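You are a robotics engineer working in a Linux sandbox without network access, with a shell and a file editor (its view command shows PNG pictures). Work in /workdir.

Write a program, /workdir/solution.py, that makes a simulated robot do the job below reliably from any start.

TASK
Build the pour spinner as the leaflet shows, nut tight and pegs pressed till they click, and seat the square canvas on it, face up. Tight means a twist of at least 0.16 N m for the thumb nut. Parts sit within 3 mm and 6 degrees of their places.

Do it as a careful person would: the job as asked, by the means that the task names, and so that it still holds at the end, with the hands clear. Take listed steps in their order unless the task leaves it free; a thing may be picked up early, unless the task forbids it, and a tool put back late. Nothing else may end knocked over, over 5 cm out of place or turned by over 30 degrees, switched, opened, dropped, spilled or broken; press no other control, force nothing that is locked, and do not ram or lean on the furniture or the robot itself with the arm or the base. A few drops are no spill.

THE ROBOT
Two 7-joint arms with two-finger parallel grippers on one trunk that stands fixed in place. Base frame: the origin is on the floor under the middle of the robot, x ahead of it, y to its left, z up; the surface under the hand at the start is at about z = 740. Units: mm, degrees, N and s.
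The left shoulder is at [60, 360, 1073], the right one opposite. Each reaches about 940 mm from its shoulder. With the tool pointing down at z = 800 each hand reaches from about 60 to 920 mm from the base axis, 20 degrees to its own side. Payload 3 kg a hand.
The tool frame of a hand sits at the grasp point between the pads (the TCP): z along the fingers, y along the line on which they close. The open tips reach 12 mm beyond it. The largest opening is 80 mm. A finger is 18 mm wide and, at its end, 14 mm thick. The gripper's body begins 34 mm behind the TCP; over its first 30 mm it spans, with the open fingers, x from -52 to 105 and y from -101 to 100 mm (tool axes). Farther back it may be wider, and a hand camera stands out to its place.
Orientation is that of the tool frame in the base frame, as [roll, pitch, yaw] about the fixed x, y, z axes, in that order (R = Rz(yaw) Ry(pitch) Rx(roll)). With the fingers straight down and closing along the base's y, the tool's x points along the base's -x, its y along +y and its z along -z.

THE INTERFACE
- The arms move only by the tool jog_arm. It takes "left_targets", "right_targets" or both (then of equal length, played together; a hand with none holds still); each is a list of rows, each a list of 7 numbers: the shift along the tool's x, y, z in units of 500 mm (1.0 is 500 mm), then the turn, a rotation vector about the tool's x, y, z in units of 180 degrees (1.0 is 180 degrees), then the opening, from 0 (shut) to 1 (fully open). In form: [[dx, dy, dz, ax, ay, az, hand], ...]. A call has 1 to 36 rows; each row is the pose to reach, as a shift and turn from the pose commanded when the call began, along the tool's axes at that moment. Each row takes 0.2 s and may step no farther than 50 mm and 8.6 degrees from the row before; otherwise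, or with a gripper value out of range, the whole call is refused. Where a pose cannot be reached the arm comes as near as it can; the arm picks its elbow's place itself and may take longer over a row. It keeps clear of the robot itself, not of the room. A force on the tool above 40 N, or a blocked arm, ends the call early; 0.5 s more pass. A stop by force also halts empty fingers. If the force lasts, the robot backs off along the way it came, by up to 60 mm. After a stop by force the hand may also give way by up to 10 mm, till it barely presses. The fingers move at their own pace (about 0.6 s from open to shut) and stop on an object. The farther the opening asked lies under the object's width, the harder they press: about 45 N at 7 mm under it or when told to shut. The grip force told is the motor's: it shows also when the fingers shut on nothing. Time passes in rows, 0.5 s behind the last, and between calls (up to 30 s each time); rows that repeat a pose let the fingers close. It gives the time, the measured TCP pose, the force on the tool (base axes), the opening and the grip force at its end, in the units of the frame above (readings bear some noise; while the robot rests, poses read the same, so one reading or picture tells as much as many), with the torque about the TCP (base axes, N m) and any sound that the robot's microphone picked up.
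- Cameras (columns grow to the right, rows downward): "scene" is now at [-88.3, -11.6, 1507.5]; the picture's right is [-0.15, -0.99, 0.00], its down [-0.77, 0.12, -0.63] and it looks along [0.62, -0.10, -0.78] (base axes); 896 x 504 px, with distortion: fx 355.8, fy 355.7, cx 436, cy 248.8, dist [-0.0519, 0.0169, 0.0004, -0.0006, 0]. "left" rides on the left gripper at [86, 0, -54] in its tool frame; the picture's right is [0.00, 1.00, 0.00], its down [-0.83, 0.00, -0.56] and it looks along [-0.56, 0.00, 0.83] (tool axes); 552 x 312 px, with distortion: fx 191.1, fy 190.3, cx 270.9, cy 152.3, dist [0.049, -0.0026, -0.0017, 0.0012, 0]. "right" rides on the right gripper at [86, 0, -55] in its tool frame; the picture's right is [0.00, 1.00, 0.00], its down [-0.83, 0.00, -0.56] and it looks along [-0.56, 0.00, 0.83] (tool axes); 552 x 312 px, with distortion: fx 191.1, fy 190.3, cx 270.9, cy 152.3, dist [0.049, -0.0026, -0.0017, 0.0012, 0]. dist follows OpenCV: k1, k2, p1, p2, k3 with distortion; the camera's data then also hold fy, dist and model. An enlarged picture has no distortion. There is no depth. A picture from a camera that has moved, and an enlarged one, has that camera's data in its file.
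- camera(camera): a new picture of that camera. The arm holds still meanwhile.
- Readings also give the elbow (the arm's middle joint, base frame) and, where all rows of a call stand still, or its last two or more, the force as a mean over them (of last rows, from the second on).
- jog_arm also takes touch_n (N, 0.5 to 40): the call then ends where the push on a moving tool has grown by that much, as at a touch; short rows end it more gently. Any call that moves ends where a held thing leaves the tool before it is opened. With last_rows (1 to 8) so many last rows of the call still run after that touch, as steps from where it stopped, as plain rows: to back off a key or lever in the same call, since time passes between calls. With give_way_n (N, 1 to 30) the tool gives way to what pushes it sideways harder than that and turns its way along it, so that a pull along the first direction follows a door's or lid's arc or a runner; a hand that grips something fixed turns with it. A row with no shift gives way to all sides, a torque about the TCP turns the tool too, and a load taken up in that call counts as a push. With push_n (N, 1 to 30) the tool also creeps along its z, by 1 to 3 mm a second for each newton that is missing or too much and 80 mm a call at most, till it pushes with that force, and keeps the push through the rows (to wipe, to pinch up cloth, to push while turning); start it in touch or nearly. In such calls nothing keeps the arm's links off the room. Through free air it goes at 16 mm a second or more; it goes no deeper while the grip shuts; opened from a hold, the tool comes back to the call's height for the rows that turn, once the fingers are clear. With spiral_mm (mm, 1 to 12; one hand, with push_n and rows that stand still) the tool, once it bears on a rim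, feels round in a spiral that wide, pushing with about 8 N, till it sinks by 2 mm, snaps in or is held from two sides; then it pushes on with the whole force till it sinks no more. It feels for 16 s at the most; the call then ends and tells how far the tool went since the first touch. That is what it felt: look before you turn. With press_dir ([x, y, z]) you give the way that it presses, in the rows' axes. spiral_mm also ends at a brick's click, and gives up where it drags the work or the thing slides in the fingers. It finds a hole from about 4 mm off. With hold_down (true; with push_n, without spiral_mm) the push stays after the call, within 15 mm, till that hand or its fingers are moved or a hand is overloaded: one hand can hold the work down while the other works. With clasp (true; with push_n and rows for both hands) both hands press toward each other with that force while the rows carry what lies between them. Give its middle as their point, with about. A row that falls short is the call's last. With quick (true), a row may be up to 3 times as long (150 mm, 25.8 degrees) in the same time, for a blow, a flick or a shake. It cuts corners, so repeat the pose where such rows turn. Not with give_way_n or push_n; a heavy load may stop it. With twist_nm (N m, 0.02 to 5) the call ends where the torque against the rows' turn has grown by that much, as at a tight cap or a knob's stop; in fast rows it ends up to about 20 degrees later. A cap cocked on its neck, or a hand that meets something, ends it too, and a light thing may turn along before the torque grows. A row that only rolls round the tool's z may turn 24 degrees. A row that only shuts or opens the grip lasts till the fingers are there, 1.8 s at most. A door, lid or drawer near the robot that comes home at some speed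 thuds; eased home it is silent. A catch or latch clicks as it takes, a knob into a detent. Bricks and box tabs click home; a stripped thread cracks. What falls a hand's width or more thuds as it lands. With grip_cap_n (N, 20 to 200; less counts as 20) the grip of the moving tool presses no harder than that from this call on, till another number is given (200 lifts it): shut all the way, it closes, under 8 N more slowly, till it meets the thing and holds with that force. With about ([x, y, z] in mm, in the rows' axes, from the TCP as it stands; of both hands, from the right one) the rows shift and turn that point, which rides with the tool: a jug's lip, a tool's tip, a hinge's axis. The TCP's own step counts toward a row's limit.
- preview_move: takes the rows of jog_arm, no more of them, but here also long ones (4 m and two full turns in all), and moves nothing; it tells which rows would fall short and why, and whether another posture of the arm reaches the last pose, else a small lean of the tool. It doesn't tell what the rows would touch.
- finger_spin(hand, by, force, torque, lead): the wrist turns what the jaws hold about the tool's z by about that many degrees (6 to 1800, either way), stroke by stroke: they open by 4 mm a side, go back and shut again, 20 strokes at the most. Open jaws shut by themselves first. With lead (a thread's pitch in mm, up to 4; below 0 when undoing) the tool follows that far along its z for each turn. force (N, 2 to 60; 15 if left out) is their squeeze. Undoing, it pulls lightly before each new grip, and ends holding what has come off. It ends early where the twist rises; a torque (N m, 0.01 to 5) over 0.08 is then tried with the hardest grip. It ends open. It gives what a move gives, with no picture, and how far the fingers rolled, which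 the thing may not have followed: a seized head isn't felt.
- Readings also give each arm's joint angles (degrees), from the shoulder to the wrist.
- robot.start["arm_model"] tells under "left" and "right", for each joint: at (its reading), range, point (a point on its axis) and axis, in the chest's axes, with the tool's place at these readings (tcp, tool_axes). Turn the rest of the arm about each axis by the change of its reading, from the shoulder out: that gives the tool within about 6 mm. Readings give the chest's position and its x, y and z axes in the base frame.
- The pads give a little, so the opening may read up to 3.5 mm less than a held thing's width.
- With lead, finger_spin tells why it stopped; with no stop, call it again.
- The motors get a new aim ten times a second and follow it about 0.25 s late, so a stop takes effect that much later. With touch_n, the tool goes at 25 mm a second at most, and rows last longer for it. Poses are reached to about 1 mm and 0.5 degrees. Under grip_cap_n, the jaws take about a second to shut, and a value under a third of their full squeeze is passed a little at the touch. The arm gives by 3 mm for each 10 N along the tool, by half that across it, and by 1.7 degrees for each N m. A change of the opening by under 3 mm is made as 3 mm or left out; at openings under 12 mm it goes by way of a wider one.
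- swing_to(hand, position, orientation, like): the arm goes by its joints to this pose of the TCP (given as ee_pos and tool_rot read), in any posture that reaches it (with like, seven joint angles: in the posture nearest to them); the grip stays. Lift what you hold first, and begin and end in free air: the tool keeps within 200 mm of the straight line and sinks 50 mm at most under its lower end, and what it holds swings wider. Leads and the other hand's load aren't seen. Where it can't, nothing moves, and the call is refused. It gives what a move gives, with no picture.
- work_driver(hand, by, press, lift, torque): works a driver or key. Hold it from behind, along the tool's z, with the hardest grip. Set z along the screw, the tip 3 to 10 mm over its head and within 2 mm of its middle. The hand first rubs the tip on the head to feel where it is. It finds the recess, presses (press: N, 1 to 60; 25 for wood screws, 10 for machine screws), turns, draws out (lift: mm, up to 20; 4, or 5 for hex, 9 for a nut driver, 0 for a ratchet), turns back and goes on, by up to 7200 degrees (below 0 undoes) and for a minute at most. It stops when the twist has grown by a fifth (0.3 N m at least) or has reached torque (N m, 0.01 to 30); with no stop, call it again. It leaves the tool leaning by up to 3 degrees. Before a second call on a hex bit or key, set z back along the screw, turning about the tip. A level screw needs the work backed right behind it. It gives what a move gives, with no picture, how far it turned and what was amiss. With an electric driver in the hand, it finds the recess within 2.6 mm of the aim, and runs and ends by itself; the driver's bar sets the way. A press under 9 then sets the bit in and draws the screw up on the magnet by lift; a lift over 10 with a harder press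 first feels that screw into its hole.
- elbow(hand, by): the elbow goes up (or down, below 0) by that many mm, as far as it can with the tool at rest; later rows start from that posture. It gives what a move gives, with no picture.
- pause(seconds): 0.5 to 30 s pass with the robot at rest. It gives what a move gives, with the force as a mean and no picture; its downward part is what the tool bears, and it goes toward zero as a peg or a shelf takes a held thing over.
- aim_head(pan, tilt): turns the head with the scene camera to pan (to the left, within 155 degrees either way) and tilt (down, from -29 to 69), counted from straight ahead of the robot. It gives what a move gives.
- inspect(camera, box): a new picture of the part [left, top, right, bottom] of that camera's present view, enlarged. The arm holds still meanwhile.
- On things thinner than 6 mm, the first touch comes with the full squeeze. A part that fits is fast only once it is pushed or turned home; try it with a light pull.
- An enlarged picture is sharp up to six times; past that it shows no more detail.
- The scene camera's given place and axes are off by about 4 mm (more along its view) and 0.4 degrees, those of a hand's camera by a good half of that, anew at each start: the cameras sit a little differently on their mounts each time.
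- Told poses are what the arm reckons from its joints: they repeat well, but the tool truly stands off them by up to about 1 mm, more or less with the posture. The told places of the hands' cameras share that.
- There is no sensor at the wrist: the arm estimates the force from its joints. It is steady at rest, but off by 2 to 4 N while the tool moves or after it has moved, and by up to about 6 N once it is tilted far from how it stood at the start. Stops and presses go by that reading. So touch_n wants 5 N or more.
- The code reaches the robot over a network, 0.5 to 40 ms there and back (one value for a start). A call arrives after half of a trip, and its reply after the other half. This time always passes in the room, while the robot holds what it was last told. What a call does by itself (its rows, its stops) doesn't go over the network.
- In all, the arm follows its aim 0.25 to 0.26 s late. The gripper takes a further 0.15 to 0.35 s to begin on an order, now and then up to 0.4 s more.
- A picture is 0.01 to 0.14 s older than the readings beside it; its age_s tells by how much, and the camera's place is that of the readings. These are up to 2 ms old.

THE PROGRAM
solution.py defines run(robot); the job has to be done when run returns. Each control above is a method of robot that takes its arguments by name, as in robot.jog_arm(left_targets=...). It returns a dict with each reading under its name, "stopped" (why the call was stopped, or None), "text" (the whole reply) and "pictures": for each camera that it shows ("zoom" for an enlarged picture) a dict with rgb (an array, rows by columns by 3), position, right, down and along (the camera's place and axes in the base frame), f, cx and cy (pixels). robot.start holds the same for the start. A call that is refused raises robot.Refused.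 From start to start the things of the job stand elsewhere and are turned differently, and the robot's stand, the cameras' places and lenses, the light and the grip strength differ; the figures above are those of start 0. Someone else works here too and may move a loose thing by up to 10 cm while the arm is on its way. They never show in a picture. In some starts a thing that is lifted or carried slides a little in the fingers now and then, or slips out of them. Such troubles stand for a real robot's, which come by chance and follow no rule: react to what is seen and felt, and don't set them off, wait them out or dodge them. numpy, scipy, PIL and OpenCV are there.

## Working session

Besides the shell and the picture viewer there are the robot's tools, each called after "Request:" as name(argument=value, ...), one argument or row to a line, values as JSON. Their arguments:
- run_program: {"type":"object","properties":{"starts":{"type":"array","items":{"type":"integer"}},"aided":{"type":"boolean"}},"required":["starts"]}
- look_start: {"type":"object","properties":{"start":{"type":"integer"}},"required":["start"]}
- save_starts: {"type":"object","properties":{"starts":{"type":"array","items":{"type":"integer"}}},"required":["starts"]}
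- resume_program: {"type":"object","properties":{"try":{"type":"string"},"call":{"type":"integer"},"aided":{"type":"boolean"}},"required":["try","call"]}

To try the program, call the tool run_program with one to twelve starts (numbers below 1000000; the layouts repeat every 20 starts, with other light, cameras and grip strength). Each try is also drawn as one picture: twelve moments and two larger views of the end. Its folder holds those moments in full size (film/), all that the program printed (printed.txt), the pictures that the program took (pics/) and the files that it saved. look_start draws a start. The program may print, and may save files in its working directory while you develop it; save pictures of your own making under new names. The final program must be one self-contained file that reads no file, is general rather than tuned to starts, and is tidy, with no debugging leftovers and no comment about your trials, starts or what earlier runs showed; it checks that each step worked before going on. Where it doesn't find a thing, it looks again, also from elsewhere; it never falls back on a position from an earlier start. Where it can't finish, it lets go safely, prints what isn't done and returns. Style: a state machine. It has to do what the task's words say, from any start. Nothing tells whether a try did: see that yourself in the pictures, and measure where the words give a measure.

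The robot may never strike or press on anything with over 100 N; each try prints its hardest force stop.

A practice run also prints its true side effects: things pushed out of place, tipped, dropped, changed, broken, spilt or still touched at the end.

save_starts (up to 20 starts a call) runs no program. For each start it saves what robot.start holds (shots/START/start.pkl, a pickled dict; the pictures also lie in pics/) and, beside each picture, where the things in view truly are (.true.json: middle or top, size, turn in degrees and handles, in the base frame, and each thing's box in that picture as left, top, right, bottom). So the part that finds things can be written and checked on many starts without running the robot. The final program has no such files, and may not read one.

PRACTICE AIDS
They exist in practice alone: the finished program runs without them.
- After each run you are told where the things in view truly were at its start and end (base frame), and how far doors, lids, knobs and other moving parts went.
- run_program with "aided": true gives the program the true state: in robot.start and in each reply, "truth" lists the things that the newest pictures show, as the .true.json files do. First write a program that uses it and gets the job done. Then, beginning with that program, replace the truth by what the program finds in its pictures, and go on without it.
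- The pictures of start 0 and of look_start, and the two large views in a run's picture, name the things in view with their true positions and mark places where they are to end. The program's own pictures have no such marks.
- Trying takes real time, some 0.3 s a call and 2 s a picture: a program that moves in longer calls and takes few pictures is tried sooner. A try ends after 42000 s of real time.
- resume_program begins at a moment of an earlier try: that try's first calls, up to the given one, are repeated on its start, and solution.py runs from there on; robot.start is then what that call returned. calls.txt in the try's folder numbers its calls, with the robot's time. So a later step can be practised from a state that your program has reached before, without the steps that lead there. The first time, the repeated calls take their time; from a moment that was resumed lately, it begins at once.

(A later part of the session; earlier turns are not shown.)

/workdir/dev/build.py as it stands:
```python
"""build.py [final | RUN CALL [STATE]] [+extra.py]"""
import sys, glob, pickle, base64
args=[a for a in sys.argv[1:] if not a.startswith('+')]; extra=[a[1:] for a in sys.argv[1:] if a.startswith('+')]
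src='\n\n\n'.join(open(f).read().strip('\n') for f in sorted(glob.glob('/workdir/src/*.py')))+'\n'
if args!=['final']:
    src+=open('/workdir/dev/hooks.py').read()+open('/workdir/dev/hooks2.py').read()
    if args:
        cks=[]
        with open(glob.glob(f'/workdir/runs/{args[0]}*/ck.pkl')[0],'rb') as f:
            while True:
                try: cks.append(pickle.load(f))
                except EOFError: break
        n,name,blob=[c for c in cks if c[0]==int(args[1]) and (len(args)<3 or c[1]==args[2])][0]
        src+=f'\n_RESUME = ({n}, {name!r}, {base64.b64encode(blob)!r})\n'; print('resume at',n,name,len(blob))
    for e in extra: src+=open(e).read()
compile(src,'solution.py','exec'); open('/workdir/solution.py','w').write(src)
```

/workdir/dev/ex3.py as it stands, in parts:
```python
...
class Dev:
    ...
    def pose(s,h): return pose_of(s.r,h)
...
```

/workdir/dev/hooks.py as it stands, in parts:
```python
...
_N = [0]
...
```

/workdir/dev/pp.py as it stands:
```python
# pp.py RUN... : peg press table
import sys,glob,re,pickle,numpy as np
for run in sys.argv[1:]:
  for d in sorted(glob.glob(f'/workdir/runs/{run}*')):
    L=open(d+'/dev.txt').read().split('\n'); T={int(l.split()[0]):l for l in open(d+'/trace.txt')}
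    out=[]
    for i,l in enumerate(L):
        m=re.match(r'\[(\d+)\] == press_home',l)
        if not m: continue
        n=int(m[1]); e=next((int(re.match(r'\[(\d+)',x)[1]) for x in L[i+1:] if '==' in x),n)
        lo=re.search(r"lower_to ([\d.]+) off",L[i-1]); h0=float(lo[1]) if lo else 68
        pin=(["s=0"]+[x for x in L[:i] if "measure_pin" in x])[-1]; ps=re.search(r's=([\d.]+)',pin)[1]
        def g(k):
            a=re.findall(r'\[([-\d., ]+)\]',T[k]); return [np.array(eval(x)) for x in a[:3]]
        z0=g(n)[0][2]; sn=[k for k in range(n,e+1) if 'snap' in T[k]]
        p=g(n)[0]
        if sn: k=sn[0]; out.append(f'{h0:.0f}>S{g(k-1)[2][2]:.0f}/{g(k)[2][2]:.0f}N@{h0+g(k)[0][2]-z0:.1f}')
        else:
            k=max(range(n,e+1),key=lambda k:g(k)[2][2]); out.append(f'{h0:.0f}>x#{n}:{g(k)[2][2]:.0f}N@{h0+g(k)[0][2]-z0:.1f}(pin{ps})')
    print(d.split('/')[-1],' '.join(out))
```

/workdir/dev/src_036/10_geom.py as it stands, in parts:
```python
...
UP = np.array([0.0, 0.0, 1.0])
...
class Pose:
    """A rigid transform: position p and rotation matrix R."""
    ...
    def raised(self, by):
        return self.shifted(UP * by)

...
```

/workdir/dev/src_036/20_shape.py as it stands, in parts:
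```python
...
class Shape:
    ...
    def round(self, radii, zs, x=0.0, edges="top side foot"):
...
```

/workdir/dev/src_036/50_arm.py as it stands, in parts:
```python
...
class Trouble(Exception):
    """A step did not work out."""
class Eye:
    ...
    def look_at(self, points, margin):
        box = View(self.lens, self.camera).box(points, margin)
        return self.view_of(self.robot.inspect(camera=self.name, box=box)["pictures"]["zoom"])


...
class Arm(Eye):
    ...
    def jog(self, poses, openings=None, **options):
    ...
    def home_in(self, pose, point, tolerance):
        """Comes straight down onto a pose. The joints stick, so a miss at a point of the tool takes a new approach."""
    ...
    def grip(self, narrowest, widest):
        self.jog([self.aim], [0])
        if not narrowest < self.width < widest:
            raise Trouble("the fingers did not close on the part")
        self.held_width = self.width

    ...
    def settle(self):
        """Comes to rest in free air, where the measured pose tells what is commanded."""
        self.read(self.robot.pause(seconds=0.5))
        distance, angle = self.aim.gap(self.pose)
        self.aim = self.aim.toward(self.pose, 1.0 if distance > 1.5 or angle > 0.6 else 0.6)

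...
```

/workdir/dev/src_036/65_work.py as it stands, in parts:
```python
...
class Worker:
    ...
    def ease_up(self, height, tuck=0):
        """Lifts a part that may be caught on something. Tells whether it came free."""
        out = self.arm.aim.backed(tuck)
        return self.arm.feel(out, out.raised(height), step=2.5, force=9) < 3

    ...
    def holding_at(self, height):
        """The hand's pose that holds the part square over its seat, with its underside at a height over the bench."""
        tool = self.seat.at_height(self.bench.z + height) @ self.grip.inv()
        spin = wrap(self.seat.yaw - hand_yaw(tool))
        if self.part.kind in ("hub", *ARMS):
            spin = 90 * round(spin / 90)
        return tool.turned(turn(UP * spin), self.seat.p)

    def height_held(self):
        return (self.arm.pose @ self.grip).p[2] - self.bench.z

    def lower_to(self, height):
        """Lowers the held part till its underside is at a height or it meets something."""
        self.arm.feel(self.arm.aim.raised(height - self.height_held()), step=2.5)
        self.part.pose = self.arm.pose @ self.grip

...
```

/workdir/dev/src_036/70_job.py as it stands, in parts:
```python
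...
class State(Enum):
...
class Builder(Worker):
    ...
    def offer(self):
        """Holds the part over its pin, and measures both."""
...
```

Request:
run_program(
  starts=[73,93,94,95,96,97,98,99,200,201,202,203],
  aided=true,
)

```text
start 73: the program ran to its end; ended at 1019 s after 547 calls; force stops 0; side effects: none; picture: runs/036_start73/film.png
truly, at the start (base frame, mm): thrust ring middle [378.0, -117.0, 746.0], turned 20.0 degrees; slotted hub middle [463.0, -31.0, 754.0], turned -21.0 degrees; blue spinner arm middle [656.0, 103.0, 753.0], turned -4.0 degrees; orange spinner arm middle [609.0, 183.0, 753.0], turned 171.0 degrees; square canvas middle [664.0, -285.0, 783.0], turned -80.0 degrees; thumb nut middle [443.0, 247.0, 747.0], turned 39.0 degrees; canvas peg middle [520.0, 70.0, 752.0], turned 170.0 degrees; canvas peg middle [408.0, 45.0, 752.0], turned -79.0 degrees; canvas peg middle [467.0, 133.0, 752.0], turned -81.0 degrees; canvas peg middle [497.0, -96.0, 752.0], turned -83.0 degrees; long whisk middle [635.0, 283.0, 841.0], turned -90.0 degrees; canvas rest middle [664.0, -285.0, 757.0], turned -80.0 degrees; battery cap middle [510.0, 285.0, 752.0], turned -90.0 degrees; green mixing beaker middle [510.0, 370.0, 779.0], turned -90.0 degrees; spinner base middle [610.0, -40.0, 780.0], turned -90.0 degrees; red-tipped battery middle [635.0, 335.0, 771.0], turned -90.0 degrees
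truly, at the end (base frame, mm): thrust ring middle [610.0, -39.0, 770.0], turned 65.0 degrees; slotted hub middle [610.0, -39.0, 790.0], turned -45.0 degrees; blue spinner arm middle [610.0, -40.0, 805.0], turned 134.0 degrees; orange spinner arm middle [610.0, -40.0, 805.0], turned 44.0 degrees; square canvas middle [610.0, -41.0, 837.0], turned -91.0 degrees; thumb nut middle [610.0, -40.0, 817.0], turned 130.0 degrees; canvas peg middle [673.0, 21.0, 823.0], turned 70.0 degrees; canvas peg middle [547.0, -101.0, 823.0], turned -105.0 degrees; canvas peg middle [549.0, 23.0, 823.0], turned -46.0 degrees; canvas peg middle [671.0, -103.0, 823.0], turned -36.0 degrees; green mixing beaker middle [510.0, 370.0, 779.0], turned -90.0 degrees; mixer stand base middle [595.0, 524.0, 764.0], turned -90.0 degrees; mixer arm middle [485.0, 684.0, 750.0], turned -90.0 degrees; long whisk middle [635.0, 283.0, 841.0], turned -90.0 degrees; battery cap middle [510.0, 285.0, 752.0], turned -90.0 degrees; red-tipped battery middle [635.0, 380.0, 771.0], turned -90.0 degrees
[323] lift_off peg: the peg does not find its pin
steps done 10 cpu 101

start 93: the program ran to its end; ended at 829 s after 429 calls; force stops 0; side effects: none; picture: runs/036_start93/film.png
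truly, at the start (base frame, mm): thrust ring middle [378.0, -117.0, 746.0], turned 20.0 degrees; slotted hub middle [463.0, -31.0, 754.0], turned -21.0 degrees; blue spinner arm middle [656.0, 103.0, 753.0], turned -4.0 degrees; orange spinner arm middle [609.0, 183.0, 753.0], turned 171.0 degrees; square canvas middle [664.0, -285.0, 783.0], turned -80.0 degrees; thumb nut middle [442.0, 247.0, 747.0], turned 39.0 degrees; canvas peg middle [520.0, 70.0, 752.0], turned 170.0 degrees; canvas peg middle [408.0, 45.0, 752.0], turned -79.0 degrees; canvas peg middle [467.0, 133.0, 752.0], turned -81.0 degrees; canvas peg middle [497.0, -96.0, 752.0], turned -83.0 degrees; long whisk middle [635.0, 283.0, 841.0], turned -90.0 degrees; red-tipped battery middle [635.0, 335.0, 771.0], turned -90.0 degrees; canvas rest middle [664.0, -285.0, 757.0], turned -80.0 degrees; whisk holder middle [635.0, 330.0, 814.0], turned -90.0 degrees; red-tipped battery middle [635.0, 380.0, 771.0], turned -90.0 degrees; green mixing beaker middle [510.0, 370.0, 779.0], turned -90.0 degrees
truly, at the end (base frame, mm): thrust ring middle [610.0, -40.0, 770.0], turned 65.0 degrees; slotted hub middle [610.0, -40.0, 790.0], turned -45.0 degrees; blue spinner arm middle [610.0, -40.0, 805.0], turned -45.0 degrees; orange spinner arm middle [610.0, -40.0, 805.0], turned 45.0 degrees; square canvas middle [611.0, -40.0, 837.0], turned -91.0 degrees; thumb nut middle [610.0, -40.0, 817.0], turned -152.0 degrees; canvas peg middle [672.0, 22.0, 823.0], turned 71.0 degrees; canvas peg middle [548.0, -102.0, 823.0], turned -142.0 degrees; canvas peg middle [548.0, 22.0, 823.0], turned -49.0 degrees; canvas peg middle [672.0, -102.0, 823.0], turned -33.0 degrees; green mixing beaker middle [510.0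, 370.0, 779.0], turned -90.0 degrees; mixer stand base middle [595.0, 525.0, 764.0], turned -90.0 degrees; mixer arm middle [485.0, 684.0, 750.0], turned -90.0 degrees; long whisk middle [635.0, 283.0, 841.0], turned -90.0 degrees; battery cap middle [510.0, 285.0, 752.0], turned -90.0 degrees; red-tipped battery middle [635.0, 380.0, 771.0], turned -90.0 degrees
[144] offer nut: the part slipped out of the fingers
steps done 10 cpu 72

start 94: the program ran to its end; ended at 862 s after 462 calls; force stops 0; side effects: none; picture: runs/036_start94/film.png
truly, at the start (base frame, mm): thrust ring middle [431.0, 68.0, 746.0], turned 113.0 degrees; slotted hub middle [537.0, -253.0, 754.0], turned -11.0 degrees; blue spinner arm middle [526.0, -92.0, 753.0], turned -75.0 degrees; orange spinner arm middle [618.0, 53.0, 753.0], turned 5.0 degrees; square canvas middle [692.0, -290.0, 783.0], turned -90.0 degrees; thumb nut middle [544.0, -398.0, 747.0], turned -67.0 degrees; canvas peg middle [545.0, 149.0, 752.0], turned -165.0 degrees; canvas peg middle [769.0, -60.0, 752.0], turned 149.0 degrees; canvas peg middle [485.0, -373.0, 752.0], turned 31.0 degrees; canvas peg middle [473.0, -279.0, 752.0], turned -100.0 degrees; long whisk middle [685.0, 233.0, 841.0], turned -90.0 degrees; battery cap middle [560.0, 235.0, 752.0], turned -90.0 degrees; green mixing beaker middle [560.0, 320.0, 779.0], turned -90.0 degrees; canvas rest middle [692.0, -290.0, 757.0], turned -90.0 degrees; red-tipped battery middle [685.0, 285.0, 771.0], turned -90.0 degrees; whisk holder middle [685.0, 280.0, 814.0], turned -90.0 degrees
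truly, at the end (base frame, mm): thrust ring middle [660.0, -90.0, 770.0], turned 145.0 degrees; slotted hub middle [660.0, -89.0, 790.0], turned 45.0 degrees; blue spinner arm middle [661.0, -90.0, 805.0], turned 135.0 degrees; orange spinner arm middle [660.0, -89.0, 805.0], turned 45.0 degrees; square canvas middle [660.0, -90.0, 837.0], turned -89.0 degrees; thumb nut middle [660.0, -90.0, 817.0], turned 67.0 degrees; canvas peg middle [723.0, -152.0, 823.0], turned 145.0 degrees; canvas peg middle [722.0, -27.0, 823.0], turned 32.0 degrees; canvas peg middle [599.0, -152.0, 823.0], turned 41.0 degrees; canvas peg middle [599.0, -28.0, 823.0], turned -11.0 degrees; mixer arm middle [535.0, 634.0, 750.0], turned -90.0 degrees; green mixing beaker middle [560.0, 320.0, 779.0], turned -90.0 degrees; mixer stand base middle [645.0, 475.0, 764.0], turned -90.0 degrees; battery cap middle [560.0, 235.0, 752.0], turned -90.0 degrees
[85] offer blue arm: the part slipped out of the fingers
steps done 10 cpu 80

start 95: the program ran to its end; ended at 849 s after 433 calls; force stops 0; side effects: none; picture: runs/036_start95/film.png
truly, at the start (base frame, mm): thrust ring middle [406.0, 90.0, 746.0], turned -30.0 degrees; slotted hub middle [378.0, -213.0, 754.0], turned 142.0 degrees; blue spinner arm middle [625.0, 86.0, 753.0], turned -1.0 degrees; orange spinner arm middle [642.0, 209.0, 753.0], turned -8.0 degrees; square canvas middle [642.0, -299.0, 783.0], turned -98.0 degrees; thumb nut middle [462.0, -279.0, 747.0], turned 165.0 degrees; canvas peg middle [452.0, -8.0, 752.0], turned 18.0 degrees; canvas peg middle [551.0, 140.0, 752.0], turned -16.0 degrees; canvas peg middle [539.0, -163.0, 752.0], turned 129.0 degrees; canvas peg middle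 [485.0, -132.0, 752.0], turned 129.0 degrees; long whisk middle [635.0, 283.0, 841.0], turned -90.0 degrees; canvas rest middle [642.0, -299.0, 757.0], turned -98.0 degrees; red-tipped battery middle [635.0, 335.0, 771.0], turned -90.0 degrees; whisk holder middle [635.0, 330.0, 814.0], turned -90.0 degrees; red-tipped battery middle [635.0, 380.0, 771.0], turned -90.0 degrees; battery cap middle [510.0, 285.0, 752.0], turned -90.0 degrees
truly, at the end (base frame, mm): thrust ring middle [610.0, -40.0, 770.0], turned 2.0 degrees; slotted hub middle [610.0, -39.0, 790.0], turned 135.0 degrees; blue spinner arm middle [610.0, -40.0, 805.0], turned -45.0 degrees; orange spinner arm middle [610.0, -39.0, 805.0], turned -135.0 degrees; square canvas middle [610.0, -40.0, 837.0], turned -90.0 degrees; thumb nut middle [610.0, -40.0, 817.0], turned -75.0 degrees; canvas peg middle [548.0, 23.0, 823.0], turned 135.0 degrees; canvas peg middle [672.0, 23.0, 823.0], turned -100.0 degrees; canvas peg middle [548.0, -101.0, 823.0], turned -7.0 degrees; canvas peg middle [672.0, -102.0, 823.0], turned 125.0 degrees; green mixing beaker middle [510.0, 370.0, 779.0], turned -90.0 degrees; mixer stand base middle [595.0, 524.0, 764.0], turned -90.0 degrees; mixer arm middle [485.0, 684.0, 750.0], turned -90.0 degrees; long whisk middle [635.0, 283.0, 841.0], turned -90.0 degrees; battery cap middle [510.0, 285.0, 752.0], turned -90.0 degrees; red-tipped battery middle [635.0, 380.0, 771.0], turned -90.0 degrees
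steps done 10 cpu 76

start 96: the program ran to its end; ended at 871 s after 457 calls; force stops 0; side effects: none; picture: runs/036_start96/film.png
truly, at the start (base frame, mm): thrust ring middle [530.0, 213.0, 746.0], turned -34.0 degrees; slotted hub middle [403.0, -209.0, 754.0], turned -175.0 degrees; blue spinner arm middle [595.0, 104.0, 753.0], turned -5.0 degrees; orange spinner arm middle [621.0, 159.0, 753.0], turned 2.0 degrees; square canvas middle [638.0, -299.0, 783.0], turned -98.0 degrees; thumb nut middle [524.0, -145.0, 747.0], turned 121.0 degrees; canvas peg middle [502.0, 14.0, 752.0], turned 138.0 degrees; canvas peg middle [607.0, 219.0, 752.0], turned 159.0 degrees; canvas peg middle [477.0, -62.0, 752.0], turned 150.0 degrees; canvas peg middle [420.0, -18.0, 752.0], turned -75.0 degrees; long whisk middle [635.0, 283.0, 841.0], turned -90.0 degrees; red-tipped battery middle [635.0, 335.0, 771.0], turned -90.0 degrees; whisk holder middle [635.0, 330.0, 814.0], turned -90.0 degrees; battery cap middle [510.0, 285.0, 752.0], turned -90.0 degrees; red-tipped battery middle [635.0, 380.0, 771.0], turned -90.0 degrees; green mixing beaker middle [510.0, 370.0, 779.0], turned -90.0 degrees
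truly, at the end (base frame, mm): thrust ring middle [610.0, -40.0, 770.0], turned -62.0 degrees; slotted hub middle [610.0, -40.0, 790.0], turned 135.0 degrees; blue spinner arm middle [610.0, -40.0, 805.0], turned -45.0 degrees; orange spinner arm middle [610.0, -40.0, 805.0], turned -135.0 degrees; square canvas middle [610.0, -41.0, 837.0], turned -90.0 degrees; thumb nut middle [610.0, -40.0, 817.0], turned -139.0 degrees; canvas peg middle [548.0, 22.0, 823.0], turned 149.0 degrees; canvas peg middle [672.0, -103.0, 823.0], turned -109.0 degrees; canvas peg middle [673.0, 22.0, 823.0], turned 148.0 degrees; canvas peg middle [548.0, -101.0, 823.0], turned -64.0 degrees; green mixing beaker middle [510.0, 370.0, 779.0], turned -90.0 degrees; mixer stand base middle [595.0, 524.0, 764.0], turned -90.0 degrees; mixer arm middle [485.0, 684.0, 750.0], turned -90.0 degrees; long whisk middle [635.0, 283.0, 841.0], turned -90.0 degrees; battery cap middle [510.0, 285.0, 752.0], turned -90.0 degrees; red-tipped battery middle [635.0, 380.0, 771.0], turned -90.0 degrees
[267] offer peg: the part slipped out of the fingers
[344] offer peg: the part slipped out of the fingers
steps done 10 cpu 82

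start 97: the program ran to its end; ended at 764 s after 391 calls; force stops 0; side effects: none; picture: runs/036_start97/film.png
truly, at the start (base frame, mm): thrust ring middle [399.0, 107.0, 746.0], turned -52.0 degrees; slotted hub middle [487.0, -195.0, 754.0], turned -102.0 degrees; blue spinner arm middle [745.0, -26.0, 753.0], turned 89.0 degrees; orange spinner arm middle [649.0, 140.0, 753.0], turned 10.0 degrees; square canvas middle [634.0, -283.0, 783.0], turned -88.0 degrees; thumb nut middle [464.0, -39.0, 747.0], turned 29.0 degrees; canvas peg middle [428.0, 213.0, 752.0], turned -70.0 degrees; canvas peg middle [582.0, 75.0, 752.0], turned 117.0 degrees; canvas peg middle [454.0, 111.0, 752.0], turned 85.0 degrees; canvas peg middle [320.0, -206.0, 752.0], turned -168.0 degrees; battery cap middle [510.0, 285.0, 752.0], turned -90.0 degrees; green mixing beaker middle [510.0, 370.0, 779.0], turned -90.0 degrees; whisk holder middle [635.0, 330.0, 814.0], turned -90.0 degrees; red-tipped battery middle [635.0, 335.0, 771.0], turned -90.0 degrees; canvas rest middle [634.0, -283.0, 757.0], turned -88.0 degrees; red-tipped battery middle [635.0, 380.0, 771.0], turned -90.0 degrees
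truly, at the end (base frame, mm): thrust ring middle [610.0, -40.0, 770.0], turned -25.0 degrees; slotted hub middle [610.0, -39.0, 790.0], turned -45.0 degrees; blue spinner arm middle [610.0, -39.0, 805.0], turned -45.0 degrees; orange spinner arm middle [610.0, -39.0, 805.0], turned -135.0 degrees; square canvas middle [610.0, -40.0, 837.0], turned -91.0 degrees; thumb nut middle [610.0, -40.0, 817.0], turned 164.0 degrees; canvas peg middle [547.0, -101.0, 823.0], turned 58.0 degrees; canvas peg middle [672.0, -102.0, 823.0], turned 120.0 degrees; canvas peg middle [548.0, 23.0, 823.0], turned 117.0 degrees; canvas peg middle [672.0, 22.0, 823.0], turned -141.0 degrees; green mixing beaker middle [510.0, 370.0, 779.0], turned -90.0 degrees; mixer stand base middle [595.0, 524.0, 764.0], turned -90.0 degrees; mixer arm middle [485.0, 684.0, 750.0], turned -90.0 degrees; long whisk middle [635.0, 283.0, 841.0], turned -90.0 degrees; battery cap middle [510.0, 285.0, 752.0], turned -90.0 degrees; red-tipped battery middle [635.0, 380.0, 771.0], turned -90.0 degrees
steps done 10 cpu 63

start 98: the program ran to its end; ended at 790 s after 407 calls; force stops 0; side effects: none; picture: runs/036_start98/film.png
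truly, at the start (base frame, mm): thrust ring middle [450.0, -18.0, 746.0], turned -153.0 degrees; slotted hub middle [438.0, 138.0, 754.0], turned -158.0 degrees; blue spinner arm middle [422.0, 218.0, 753.0], turned 6.0 degrees; orange spinner arm middle [720.0, 175.0, 753.0], turned 76.0 degrees; square canvas middle [625.0, -279.0, 783.0], turned -65.0 degrees; thumb nut middle [440.0, -83.0, 747.0], turned 180.0 degrees; canvas peg middle [566.0, 209.0, 752.0], turned -91.0 degrees; canvas peg middle [716.0, 6.0, 752.0], turned 95.0 degrees; canvas peg middle [455.0, 44.0, 752.0], turned 3.0 degrees; canvas peg middle [444.0, -319.0, 752.0], turned -170.0 degrees; long whisk middle [635.0, 283.0, 841.0], turned -90.0 degrees; red-tipped battery middle [635.0, 335.0, 771.0], turned -90.0 degrees; whisk holder middle [635.0, 330.0, 814.0], turned -90.0 degrees; battery cap middle [510.0, 285.0, 752.0], turned -90.0 degrees; green mixing beaker middle [510.0, 370.0, 779.0], turned -90.0 degrees; red-tipped battery middle [635.0, 380.0, 771.0], turned -90.0 degrees
truly, at the end (base frame, mm): thrust ring middle [610.0, -40.0, 770.0], turned -166.0 degrees; slotted hub middle [610.0, -40.0, 790.0], turned -135.0 degrees; blue spinner arm middle [611.0, -40.0, 805.0], turned -45.0 degrees; orange spinner arm middle [611.0, -40.0, 805.0], turned 45.0 degrees; square canvas middle [611.0, -40.0, 837.0], turned -91.0 degrees; thumb nut middle [610.0, -40.0, 817.0], turned -74.0 degrees; canvas peg middle [548.0, -102.0, 823.0], turned 53.0 degrees; canvas peg middle [673.0, 22.0, 823.0], turned 32.0 degrees; canvas peg middle [549.0, 22.0, 823.0], turned 144.0 degrees; canvas peg middle [672.0, -103.0, 823.0], turned 129.0 degrees; green mixing beaker middle [510.0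, 370.0, 779.0], turned -90.0 degrees; mixer stand base middle [595.0, 524.0, 764.0], turned -90.0 degrees; mixer arm middle [485.0, 684.0, 750.0], turned -90.0 degrees; long whisk middle [635.0, 283.0, 841.0], turned -90.0 degrees; battery cap middle [510.0, 285.0, 752.0], turned -90.0 degrees; red-tipped battery middle [635.0, 380.0, 771.0], turned -90.0 degrees
steps done 10 cpu 71

start 99: the program ran to its end; ended at 724 s after 370 calls; force stops 0; side effects: none; picture: runs/036_start99/film.png
truly, at the start (base frame, mm): thrust ring middle [383.0, -166.0, 746.0], turned -128.0 degrees; slotted hub middle [546.0, -129.0, 754.0], turned -9.0 degrees; blue spinner arm middle [682.0, 45.0, 753.0], turned -5.0 degrees; orange spinner arm middle [683.0, 136.0, 753.0], turned -165.0 degrees; square canvas middle [618.0, -289.0, 783.0], turned -81.0 degrees; thumb nut middle [444.0, -165.0, 747.0], turned -86.0 degrees; canvas peg middle [480.0, 48.0, 752.0], turned 178.0 degrees; canvas peg middle [487.0, 112.0, 752.0], turned -6.0 degrees; canvas peg middle [502.0, -60.0, 752.0], turned 77.0 degrees; canvas peg middle [398.0, -230.0, 752.0], turned -167.0 degrees; long whisk middle [685.0, 233.0, 841.0], turned -90.0 degrees; canvas rest middle [618.0, -289.0, 757.0], turned -81.0 degrees; battery cap middle [560.0, 235.0, 752.0], turned -90.0 degrees; green mixing beaker middle [560.0, 320.0, 779.0], turned -90.0 degrees; red-tipped battery middle [685.0, 285.0, 771.0], turned -90.0 degrees; whisk holder middle [685.0, 280.0, 814.0], turned -90.0 degrees
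truly, at the end (base frame, mm): thrust ring middle [660.0, -89.0, 770.0], turned -53.0 degrees; slotted hub middle [660.0, -89.0, 790.0], turned -45.0 degrees; blue spinner arm middle [661.0, -89.0, 805.0], turned -45.0 degrees; orange spinner arm middle [660.0, -89.0, 805.0], turned 45.0 degrees; square canvas middle [661.0, -89.0, 837.0], turned -91.0 degrees; thumb nut middle [660.0, -90.0, 817.0], turned 34.0 degrees; canvas peg middle [598.0, -151.0, 823.0], turned 54.0 degrees; canvas peg middle [723.0, -152.0, 823.0], turned 121.0 degrees; canvas peg middle [723.0, -28.0, 823.0], turned -56.0 degrees; canvas peg middle [599.0, -27.0, 823.0], turned -44.0 degrees; mixer arm middle [535.0, 634.0, 750.0], turned -90.0 degrees; green mixing beaker middle [560.0, 320.0, 779.0], turned -90.0 degrees; mixer stand base middle [645.0, 474.0, 764.0], turned -90.0 degrees; canvas rest middle [618.0, -289.0, 757.0], turned -81.0 degrees; battery cap middle [560.0, 235.0, 752.0], turned -90.0 degrees
steps done 10 cpu 61

start 200: the program ran to its end; ended at 822 s after 404 calls; force stops 0; side effects: none; picture: runs/036_start200/film.png
truly, at the start (base frame, mm): thrust ring middle [392.0, 100.0, 746.0], turned 77.0 degrees; slotted hub middle [373.0, -226.0, 754.0], turned 141.0 degrees; blue spinner arm middle [567.0, 65.0, 753.0], turned -1.0 degrees; orange spinner arm middle [630.0, 115.0, 753.0], turned 3.0 degrees; square canvas middle [630.0, -332.0, 783.0], turned -93.0 degrees; thumb nut middle [488.0, -221.0, 747.0], turned -94.0 degrees; canvas peg middle [662.0, 168.0, 752.0], turned 112.0 degrees; canvas peg middle [356.0, -45.0, 752.0], turned 66.0 degrees; canvas peg middle [722.0, -133.0, 752.0], turned -120.0 degrees; canvas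 peg middle [461.0, -343.0, 752.0], turned 35.0 degrees; long whisk middle [635.0, 233.0, 841.0], turned -90.0 degrees; battery cap middle [510.0, 235.0, 752.0], turned -90.0 degrees; canvas rest middle [630.0, -332.0, 757.0], turned -93.0 degrees; green mixing beaker middle [510.0, 320.0, 779.0], turned -90.0 degrees; red-tipped battery middle [635.0, 285.0, 771.0], turned -90.0 degrees; whisk holder middle [635.0, 280.0, 814.0], turned -90.0 degrees
truly, at the end (base frame, mm): thrust ring middle [610.0, -90.0, 770.0], turned 110.0 degrees; slotted hub middle [610.0, -90.0, 790.0], turned 135.0 degrees; blue spinner arm middle [610.0, -90.0, 805.0], turned 135.0 degrees; orange spinner arm middle [610.0, -90.0, 805.0], turned -135.0 degrees; square canvas middle [611.0, -90.0, 837.0], turned -90.0 degrees; thumb nut middle [610.0, -90.0, 817.0], turned 40.0 degrees; canvas peg middle [549.0, -28.0, 823.0], turned 134.0 degrees; canvas peg middle [549.0, -152.0, 823.0], turned 121.0 degrees; canvas peg middle [672.0, -28.0, 823.0], turned 56.0 degrees; canvas peg middle [672.0, -153.0, 823.0], turned 109.0 degrees; mixer arm middle [485.0, 634.0, 750.0], turned -90.0 degrees; green mixing beaker middle [510.0, 320.0, 779.0], turned -90.0 degrees; mixer stand base middle [595.0, 474.0, 764.0], turned -90.0 degrees; long whisk middle [635.0, 233.0, 841.0], turned -90.0 degrees; red-tipped battery middle [635.0, 330.0, 771.0], turned -90.0 degrees; canvas rest middle [630.0, -332.0, 757.0], turned -93.0 degrees
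steps done 10 cpu 67

start 201: the program ran to its end; ended at 784 s after 399 calls; force stops 0; side effects: none; picture: runs/036_start201/film.png
truly, at the start (base frame, mm): thrust ring middle [426.0, -182.0, 746.0], turned -27.0 degrees; slotted hub middle [499.0, -421.0, 754.0], turned -130.0 degrees; blue spinner arm middle [608.0, 3.0, 753.0], turned 3.0 degrees; orange spinner arm middle [568.0, 78.0, 753.0], turned 4.0 degrees; square canvas middle [647.0, -412.0, 783.0], turned -89.0 degrees; thumb nut middle [393.0, -326.0, 747.0], turned 157.0 degrees; canvas peg middle [444.0, -33.0, 752.0], turned 119.0 degrees; canvas peg middle [350.0, 16.0, 752.0], turned 69.0 degrees; canvas peg middle [617.0, -282.0, 752.0], turned 164.0 degrees; canvas peg middle [495.0, -263.0, 752.0], turned -26.0 degrees; long whisk middle [635.0, 183.0, 841.0], turned -90.0 degrees; spinner base middle [610.0, -140.0, 780.0], turned -90.0 degrees; battery cap middle [510.0, 185.0, 752.0], turned -90.0 degrees; whisk holder middle [635.0, 230.0, 814.0], turned -90.0 degrees; red-tipped battery middle [635.0, 235.0, 771.0], turned -90.0 degrees; green mixing beaker middle [510.0, 270.0, 779.0], turned -90.0 degrees
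truly, at the end (base frame, mm): thrust ring middle [610.0, -140.0, 770.0], turned 18.0 degrees; slotted hub middle [610.0, -139.0, 790.0], turned -45.0 degrees; blue spinner arm middle [611.0, -140.0, 805.0], turned -45.0 degrees; orange spinner arm middle [611.0, -140.0, 805.0], turned -135.0 degrees; square canvas middle [610.0, -140.0, 837.0], turned -90.0 degrees; thumb nut middle [610.0, -140.0, 817.0], turned -120.0 degrees; canvas peg middle [673.0, -78.0, 823.0], turned 53.0 degrees; canvas peg middle [549.0, -78.0, 823.0], turned -76.0 degrees; canvas peg middle [673.0, -202.0, 823.0], turned 120.0 degrees; mixer arm middle [485.0, 584.0, 750.0], turned -90.0 degrees; mixer stand base middle [595.0, 425.0, 764.0], turned -90.0 degrees; green mixing beaker middle [510.0, 270.0, 779.0], turned -90.0 degrees; canvas rest middle [647.0, -412.0, 757.0], turned -89.0 degrees; red-tipped battery middle [635.0, 280.0, 771.0], turned -90.0 degrees
[267] offer peg: the part slipped out of the fingers
steps done 10 cpu 70

start 202: the program ran to its end; ended at 864 s after 442 calls; force stops 0; side effects: none; picture: runs/036_start202/film.png
truly, at the start (base frame, mm): thrust ring middle [456.0, 34.0, 746.0], turned 75.0 degrees; slotted hub middle [367.0, -168.0, 754.0], turned -87.0 degrees; blue spinner arm middle [606.0, 94.0, 753.0], turned 3.0 degrees; orange spinner arm middle [719.0, 148.0, 753.0], turned 0.0 degrees; square canvas middle [592.0, -260.0, 783.0], turned -87.0 degrees; thumb nut middle [587.0, 218.0, 747.0], turned 114.0 degrees; canvas peg middle [437.0, 129.0, 752.0], turned 66.0 degrees; canvas peg middle [495.0, 174.0, 752.0], turned 74.0 degrees; canvas peg middle [401.0, 26.0, 752.0], turned -34.0 degrees; canvas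 peg middle [501.0, -120.0, 752.0], turned 132.0 degrees; long whisk middle [635.0, 283.0, 841.0], turned -90.0 degrees; canvas rest middle [592.0, -260.0, 757.0], turned -87.0 degrees; red-tipped battery middle [635.0, 335.0, 771.0], turned -90.0 degrees; whisk holder middle [635.0, 330.0, 814.0], turned -90.0 degrees; battery cap middle [510.0, 285.0, 752.0], turned -90.0 degrees; green mixing beaker middle [510.0, 370.0, 779.0], turned -90.0 degrees
truly, at the end (base frame, mm): thrust ring middle [610.0, -40.0, 770.0], turned 123.0 degrees; slotted hub middle [609.0, -40.0, 790.0], turned -135.0 degrees; blue spinner arm middle [610.0, -40.0, 805.0], turned 134.0 degrees; orange spinner arm middle [609.0, -40.0, 805.0], turned -136.0 degrees; square canvas middle [610.0, -40.0, 837.0], turned -91.0 degrees; thumb nut middle [610.0, -40.0, 817.0], turned -53.0 degrees; canvas peg middle [671.0, -103.0, 823.0], turned 113.0 degrees; canvas peg middle [672.0, 21.0, 823.0], turned 60.0 degrees; canvas peg middle [546.0, -101.0, 823.0], turned -134.0 degrees; canvas peg middle [548.0, 23.0, 823.0], turned 123.0 degrees; green mixing beaker middle [510.0, 370.0, 779.0], turned -90.0 degrees; mixer stand base middle [595.0, 525.0, 764.0], turned -90.0 degrees; mixer arm middle [485.0, 684.0, 750.0], turned -90.0 degrees; long whisk middle [635.0, 283.0, 841.0], turned -90.0 degrees; battery cap middle [510.0, 285.0, 752.0], turned -90.0 degrees; red-tipped battery middle [635.0, 380.0, 771.0], turned -90.0 degrees
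[136] set_down nut: the part slipped out of the fingers
steps done 10 cpu 73

start 203: the program ran to its end; ended at 856 s after 450 calls; force stops 0; side effects: none; picture: runs/036_start203/film.png
truly, at the start (base frame, mm): thrust ring middle [725.0, -84.0, 746.0], turned -39.0 degrees; slotted hub middle [412.0, -371.0, 754.0], turned 147.0 degrees; blue spinner arm middle [597.0, -10.0, 753.0], turned 11.0 degrees; orange spinner arm middle [701.0, 78.0, 753.0], turned -165.0 degrees; square canvas middle [606.0, -396.0, 783.0], turned -69.0 degrees; thumb nut middle [448.0, -39.0, 747.0], turned -128.0 degrees; canvas peg middle [527.0, 84.0, 752.0], turned 8.0 degrees; canvas peg middle [432.0, 81.0, 752.0], turned -125.0 degrees; canvas peg middle [484.0, -135.0, 752.0], turned 180.0 degrees; canvas peg middle [498.0, -201.0, 752.0], turned -71.0 degrees; long whisk middle [635.0, 183.0, 841.0], turned -90.0 degrees; red-tipped battery middle [635.0, 235.0, 771.0], turned -90.0 degrees; whisk holder middle [635.0, 230.0, 814.0], turned -90.0 degrees; red-tipped battery middle [635.0, 280.0, 771.0], turned -90.0 degrees; battery cap middle [510.0, 185.0, 752.0], turned -90.0 degrees; canvas rest middle [606.0, -396.0, 757.0], turned -69.0 degrees
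truly, at the end (base frame, mm): thrust ring middle [610.0, -140.0, 770.0], turned 7.0 degrees; slotted hub middle [610.0, -139.0, 790.0], turned -136.0 degrees; blue spinner arm middle [610.0, -139.0, 805.0], turned 135.0 degrees; orange spinner arm middle [610.0, -139.0, 805.0], turned -136.0 degrees; square canvas middle [610.0, -139.0, 837.0], turned -91.0 degrees; thumb nut middle [610.0, -140.0, 817.0], turned -25.0 degrees; canvas peg middle [547.0, -200.0, 823.0], turned -136.0 degrees; canvas peg middle [673.0, -78.0, 823.0], turned -137.0 degrees; canvas peg middle [672.0, -202.0, 823.0], turned 119.0 degrees; canvas peg middle [549.0, -77.0, 823.0], turned 118.0 degrees; mixer arm middle [485.0, 584.0, 750.0], turned -90.0 degrees; mixer stand base middle [595.0, 425.0, 764.0], turned -90.0 degrees; canvas rest middle [606.0, -396.0, 757.0], turned -69.0 degrees; green mixing beaker middle [510.0, 270.0, 779.0], turned -90.0 degrees; red-tipped battery middle [635.0, 280.0, 771.0], turned -90.0 degrees
steps done 10 cpu 80
```

```bash
cd /workdir; python3 dev/pp.py 036 | sed -E 's/\(pin[0-9.]+\)//g; s/N@[0-9.]+//g' | cut -c1-200; grep "== insert peg" runs/036_start73/dev.txt | tr '\n' ' '; sed -n 75,110p dev/hooks2.py | cut -c1-200; cat dev/studs.py
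```

```text
036_start200 70>S13/20 69>S18/17 73>x#293:10 69>S10/14 69>S17/16
036_start201 70>S14/13 69>S12/13 71>S12/10 69>S11/13
036_start202 69>S15/15 70>S20/20 71>S17/19 69>S10/9
036_start203 72>x#188:10 72>x#204:14 70>S18/16 71>S19/19 72>x#311:10 72>x#327:9 69>S13/11 69>S11/12
036_start73 70>S15/16 69>S10/11 73>x#270:10 73>x#285:13 73>x#301:10 73>x#317:9 74>x#357:9 73>x#372:10 70>S14/13 70>S19/19
036_start93 70>S18/17 68>S15/18 71>S20/20 69>S15/14
036_start94 72>x#203:10 70>S13/16 70>S17/18 72>x#322:9 72>x#337:14 69>S19/19 69>S12/10
036_start95 70>S13/15 69>S17/17 73>x#308:10 70>S14/14 69>S16/18
036_start96 72>S17/18 69>S14/17 70>S13/13 70>S18/20
036_start97 70>S15/18 69>S16/18 69>S13/12 69>S18/18
036_start98 69>S13/13 70>S12/10 69>S13/13 70>S14/14
036_start99 70>S17/16 69>S12/12 73>x#256:10 70>S17/15 69>S19/19
[177] == insert peg  [223] == insert peg  [266] == insert peg  [282] == insert peg  [298] == insert peg  [313] == insert peg  [351] == insert peg  [369] == insert peg  [384] == insert peg  [436] == insert peg  def run(robot):
    _install()
    proxy = Proxy(robot)
    if _RESUME is None:
        b, state = Builder(proxy), State.SURVEY
    else:
        import zlib, base64
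        n, name, blob = _RESUME; _N[0] = n
        b, state = _unflat(pickle.loads(zlib.decompress(base64.b64decode(blob))), {}), State[name.upper()]
        for k, v in dict(fastened=False, failed_grasps=[], clues=[], empty_places=[]).items(): b.__dict__.setdefault(k, v)
        if 'fixtures' in vars(b.bench):
            b.bench.rest = vars(b.bench).pop('fixtures')[1]; b.bench.leaflet = Thing('leaflet', level(b.bench.base.pose.p + (150, 0, 0)))
            for t in b.bench.fixtures + b.bench.loose + b.bench.fitted: t.stray = False
        for o in (b, b.head, b.fitter, b.helper): o.robot = proxy
    state = globals().get('_before', lambda b, s: s)(b, state)
    b.run(state)
    print('steps done', b.step, 'cpu', round(time.process_time()))

# dev only: the first pick of each arm goes by a stud
_handles = handles
def handles(part):
    hs = list(_handles(part))
    return hs[1:] if len(hs) > 1 and not getattr(part, "was_set", False) and not part.stray else hs
_set_down = Builder.set_down
def _marked(self):
    self.part.was_set = True
    if self.part.kind in ARMS:
        self.head.look_at((self.arm.pose @ self.grip)(self.part.shape.corners), 30)
    return _set_down(self)
Builder.set_down = _marked
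```

```bash
cd /workdir && cat > dev/x2.py <<'EOF'

# dev only: maps the offsets at which a peg enters
def _trial(b, dx, dy, style):
    a = b.arm
    if b.offer() is not State.INSERT: print('offer?'); return
    a.home_in(b.holding_at(b.pin_top + 1.2) @ Pose((dx, dy, 0)), b.grip.p, 0.25)
    off = lambda: (((a.pose @ b.grip).p - b.seat.p) @ a.pose.R)[:2].round(2)
    o0 = off(); a.look_at([b.seat.p, b.seat.p + UP * 30], 14); n = _N[0]; o1 = ''
    if style == 'slow':
        a.jog([a.aim.raised(-d) for d in np.arange(0.4, 3.3, 0.4)]); o1 = off()
    b.lower_to(67); o2, h = off(), b.height_held()
    for _ in range(6):
        if a.force[2] > 7: break
        a.jog([a.aim.raised(-d) for d in (1, 2)])
    print(n, style, o0, o1, o2, 'yaw %.1f h %.1f -> %.1f at %.0f' % (b.seat.yaw, h, b.height_held(), a.force[2]), 'IN' if b.height_held() < 69.5 else '--')
    a.jog([a.aim.raised(4)] * 2); a.jog([a.aim.raised(3)])
    b.ease_up(b.pin_top + 8 - b.height_held()); a.settle()
def _before(b, s):
    try:
        for dx, dy in ((0, 0), (0, 0.5), (0, -0.5), (0.6, 0), (-0.6, 0), (0, 0), (0, 1), (1.2, 0), (-1.2, 0), (0, 0), (0, 0.5), (0, -0.5), (0.6, 0), (-0.6, 0)):
            for style in ('slow', 'usual'):
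                _trial(b, dx, dy, style)
                if 'snap' in b.arm.heard: raise Trouble('snapped')
    except Trouble as t: print('ended', t)
    return State.FINISH
EOF
python3 dev/build.py 036_start73 266 +dev/x2.py
```

```text
resume at 266 insert 672130
```

Request:
resume_program(
  try="036_start73",
  call=266,
  aided=true,
)

```text
start 73: the program ran to its end; ended at 1260 s after 527 calls; force stops 0; side effects: none; picture: runs/037_start73/film.png
truly, at the start (base frame, mm): thrust ring middle [378.0, -117.0, 746.0], turned 20.0 degrees; slotted hub middle [463.0, -31.0, 754.0], turned -21.0 degrees; blue spinner arm middle [656.0, 103.0, 753.0], turned -4.0 degrees; orange spinner arm middle [609.0, 183.0, 753.0], turned 171.0 degrees; square canvas middle [664.0, -285.0, 783.0], turned -80.0 degrees; thumb nut middle [443.0, 247.0, 747.0], turned 39.0 degrees; canvas peg middle [520.0, 70.0, 752.0], turned 170.0 degrees; canvas peg middle [408.0, 45.0, 752.0], turned -79.0 degrees; canvas peg middle [467.0, 133.0, 752.0], turned -81.0 degrees; canvas peg middle [497.0, -96.0, 752.0], turned -83.0 degrees; long whisk middle [635.0, 283.0, 841.0], turned -90.0 degrees; canvas rest middle [664.0, -285.0, 757.0], turned -80.0 degrees; battery cap middle [510.0, 285.0, 752.0], turned -90.0 degrees; green mixing beaker middle [510.0, 370.0, 779.0], turned -90.0 degrees; spinner base middle [610.0, -40.0, 780.0], turned -90.0 degrees; red-tipped battery middle [635.0, 335.0, 771.0], turned -90.0 degrees
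truly, at the end (base frame, mm): thrust ring middle [610.0, -40.0, 770.0], turned 68.0 degrees; slotted hub middle [610.0, -39.0, 790.0], turned -2.0 degrees; blue spinner arm middle [610.0, -39.0, 805.0], turned 177.0 degrees; orange spinner arm middle [611.0, -39.0, 805.0], turned 88.0 degrees; square canvas middle [664.0, -285.0, 783.0], turned -80.0 degrees; thumb nut middle [610.0, -40.0, 817.0], turned 130.0 degrees; canvas peg middle [614.0, 48.0, 823.0], turned 113.0 degrees; canvas peg middle [419.0, 43.0, 754.0], turned -91.0 degrees; canvas peg middle [523.0, -35.0, 823.0], turned -2.0 degrees; canvas peg middle [417.0, -129.0, 752.0], turned -93.0 degrees; green mixing beaker middle [510.0, 370.0, 779.0], turned -90.0 degrees; mixer stand base middle [595.0, 524.0, 764.0], turned -90.0 degrees; mixer arm middle [485.0, 684.0, 750.0], turned -90.0 degrees; long whisk middle [635.0, 283.0, 841.0], turned -90.0 degrees; battery cap middle [510.0, 285.0, 752.0], turned -90.0 degrees; red-tipped battery middle [635.0, 380.0, 771.0], turned -90.0 degrees
276 slow [-0.29  0.01] [-0.12  0.02] [-0.03 -0.04] yaw 45.5 h 72.8 -> 70.8 at 12 --
297 usual [ 0.19 -0.08]  [-0.08 -0.41] yaw 41.6 h 72.9 -> 71.3 at 8 --
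313 slow [-0.12  0.76] [-0.12  0.75] [0.61 0.14] yaw 45.4 h 69.3 -> 67.3 at 8 IN
330 usual [-0.19  0.48]  [-0.28  0.42] yaw 46.0 h 69.1 -> 65.8 at 10 IN
350 slow [-0.38 -0.34] [-0.59  0.  ] [-0.08 -0.64] yaw 45.7 h 72.3 -> 70.7 at 12 --
368 usual [-0.03 -0.45]  [-0.31 -0.97] yaw 45.5 h 72.4 -> 70.9 at 10 --
387 slow [ 0.79 -0.05] [ 0.77 -0.32] [ 0.97 -0.85] yaw 51.4 h 72.4 -> 71.4 at 8 --
406 usual [ 0.62 -0.2 ]  [ 0.42 -0.64] yaw 55.5 h 72.6 -> 70.9 at 10 --
426 slow [-0.69  0.27] [-0.64  0.35] [-0.23  0.08] yaw 58.6 h 72.3 -> 71.4 at 8 --
445 usual [-0.51 -0.04]  [-0.42 -0.1 ] yaw 57.1 h 72.7 -> 70.9 at 10 --
463 slow [ 0.16 -0.18] [ 0.07 -0.35] [ 0.2  -0.31] yaw 61.5 h 72.7 -> 71.6 at 8 --
483 usual [-0.77  0.14]  [-0.38  0.02] yaw 58.3 h 72.5 -> 71.4 at 8 --
500 slow [-0.15  0.99] [-0.6   1.01] [1.01 1.01] yaw 60.5 h 69.3 -> 66.1 at 10 IN
518 usual [0.01 0.88]  [-0.15  1.17] yaw 60.7 h 68.8 -> 66.6 at 9 IN
534 slow [ 1.36 -0.13] [ 1.31 -0.22] [ 1.34 -0.57] yaw 60.6 h 72.1 -> 71.3 at 8 --
554 usual [ 1.25 -0.02]  [ 0.72 -0.33] yaw 60.8 h 69.0 -> 67.0 at 8 IN
570 slow [-1.25  0.02] [-1.25  0.02] [-1.12 -0.17] yaw 61.0 h 72.4 -> 70.8 at 12 --
591 usual [-0.66 -0.38]  [-0.47 -0.85] yaw 58.2 h 73.0 -> 70.8 at 9 --
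608 slow [ 0.09 -0.09] [ 0.14 -0.01] [0.39 0.21] yaw 61.3 h 72.3 -> 71.3 at 9 --
625 usual [0.14 0.1 ]  [-0.05 -0.85] yaw 58.7 h 72.5 -> 70.7 at 11 --
645 slow [-0.5   0.79] [-0.28  0.36] [0.4  0.17] yaw 63.0 h 69.2 -> 66.6 at 7 IN
663 usual [-0.01  0.61]  [-0.41  0.74] yaw 63.6 h 68.8 -> 66.4 at 10 IN
679 slow [-0.16 -0.42] [-0.43 -0.49] [ 0.23 -0.7 ] yaw 63.4 h 71.9 -> 70.9 at 9 --
699 usual [-0.13 -0.7 ]  [-0.08 -0.84] yaw 68.7 h 72.6 -> 71.0 at 8 --
718 slow [ 0.12 -0.33] [ 0.12 -0.31] [ 0.81 -0.79] yaw 74.9 h 72.3 -> 70.7 at 10 --
739 usual [ 0.42 -0.19]  [ 0.48 -1.16] yaw 78.1 h 72.2 -> 71.1 at 8 --
758 slow [-0.8  -0.19] [-1.2  -0.17] [ 0.25 -0.61] yaw 80.5 h 73.0 -> 71.4 at 7 --
777 usual [-0.55  0.12]  [-1.   -0.43] yaw 85.3 h 73.1 -> 70.9 at 9 --
Not fitted: peg, peg, canvas. Last trouble: the step made no headway.
steps done 7 cpu 101
```

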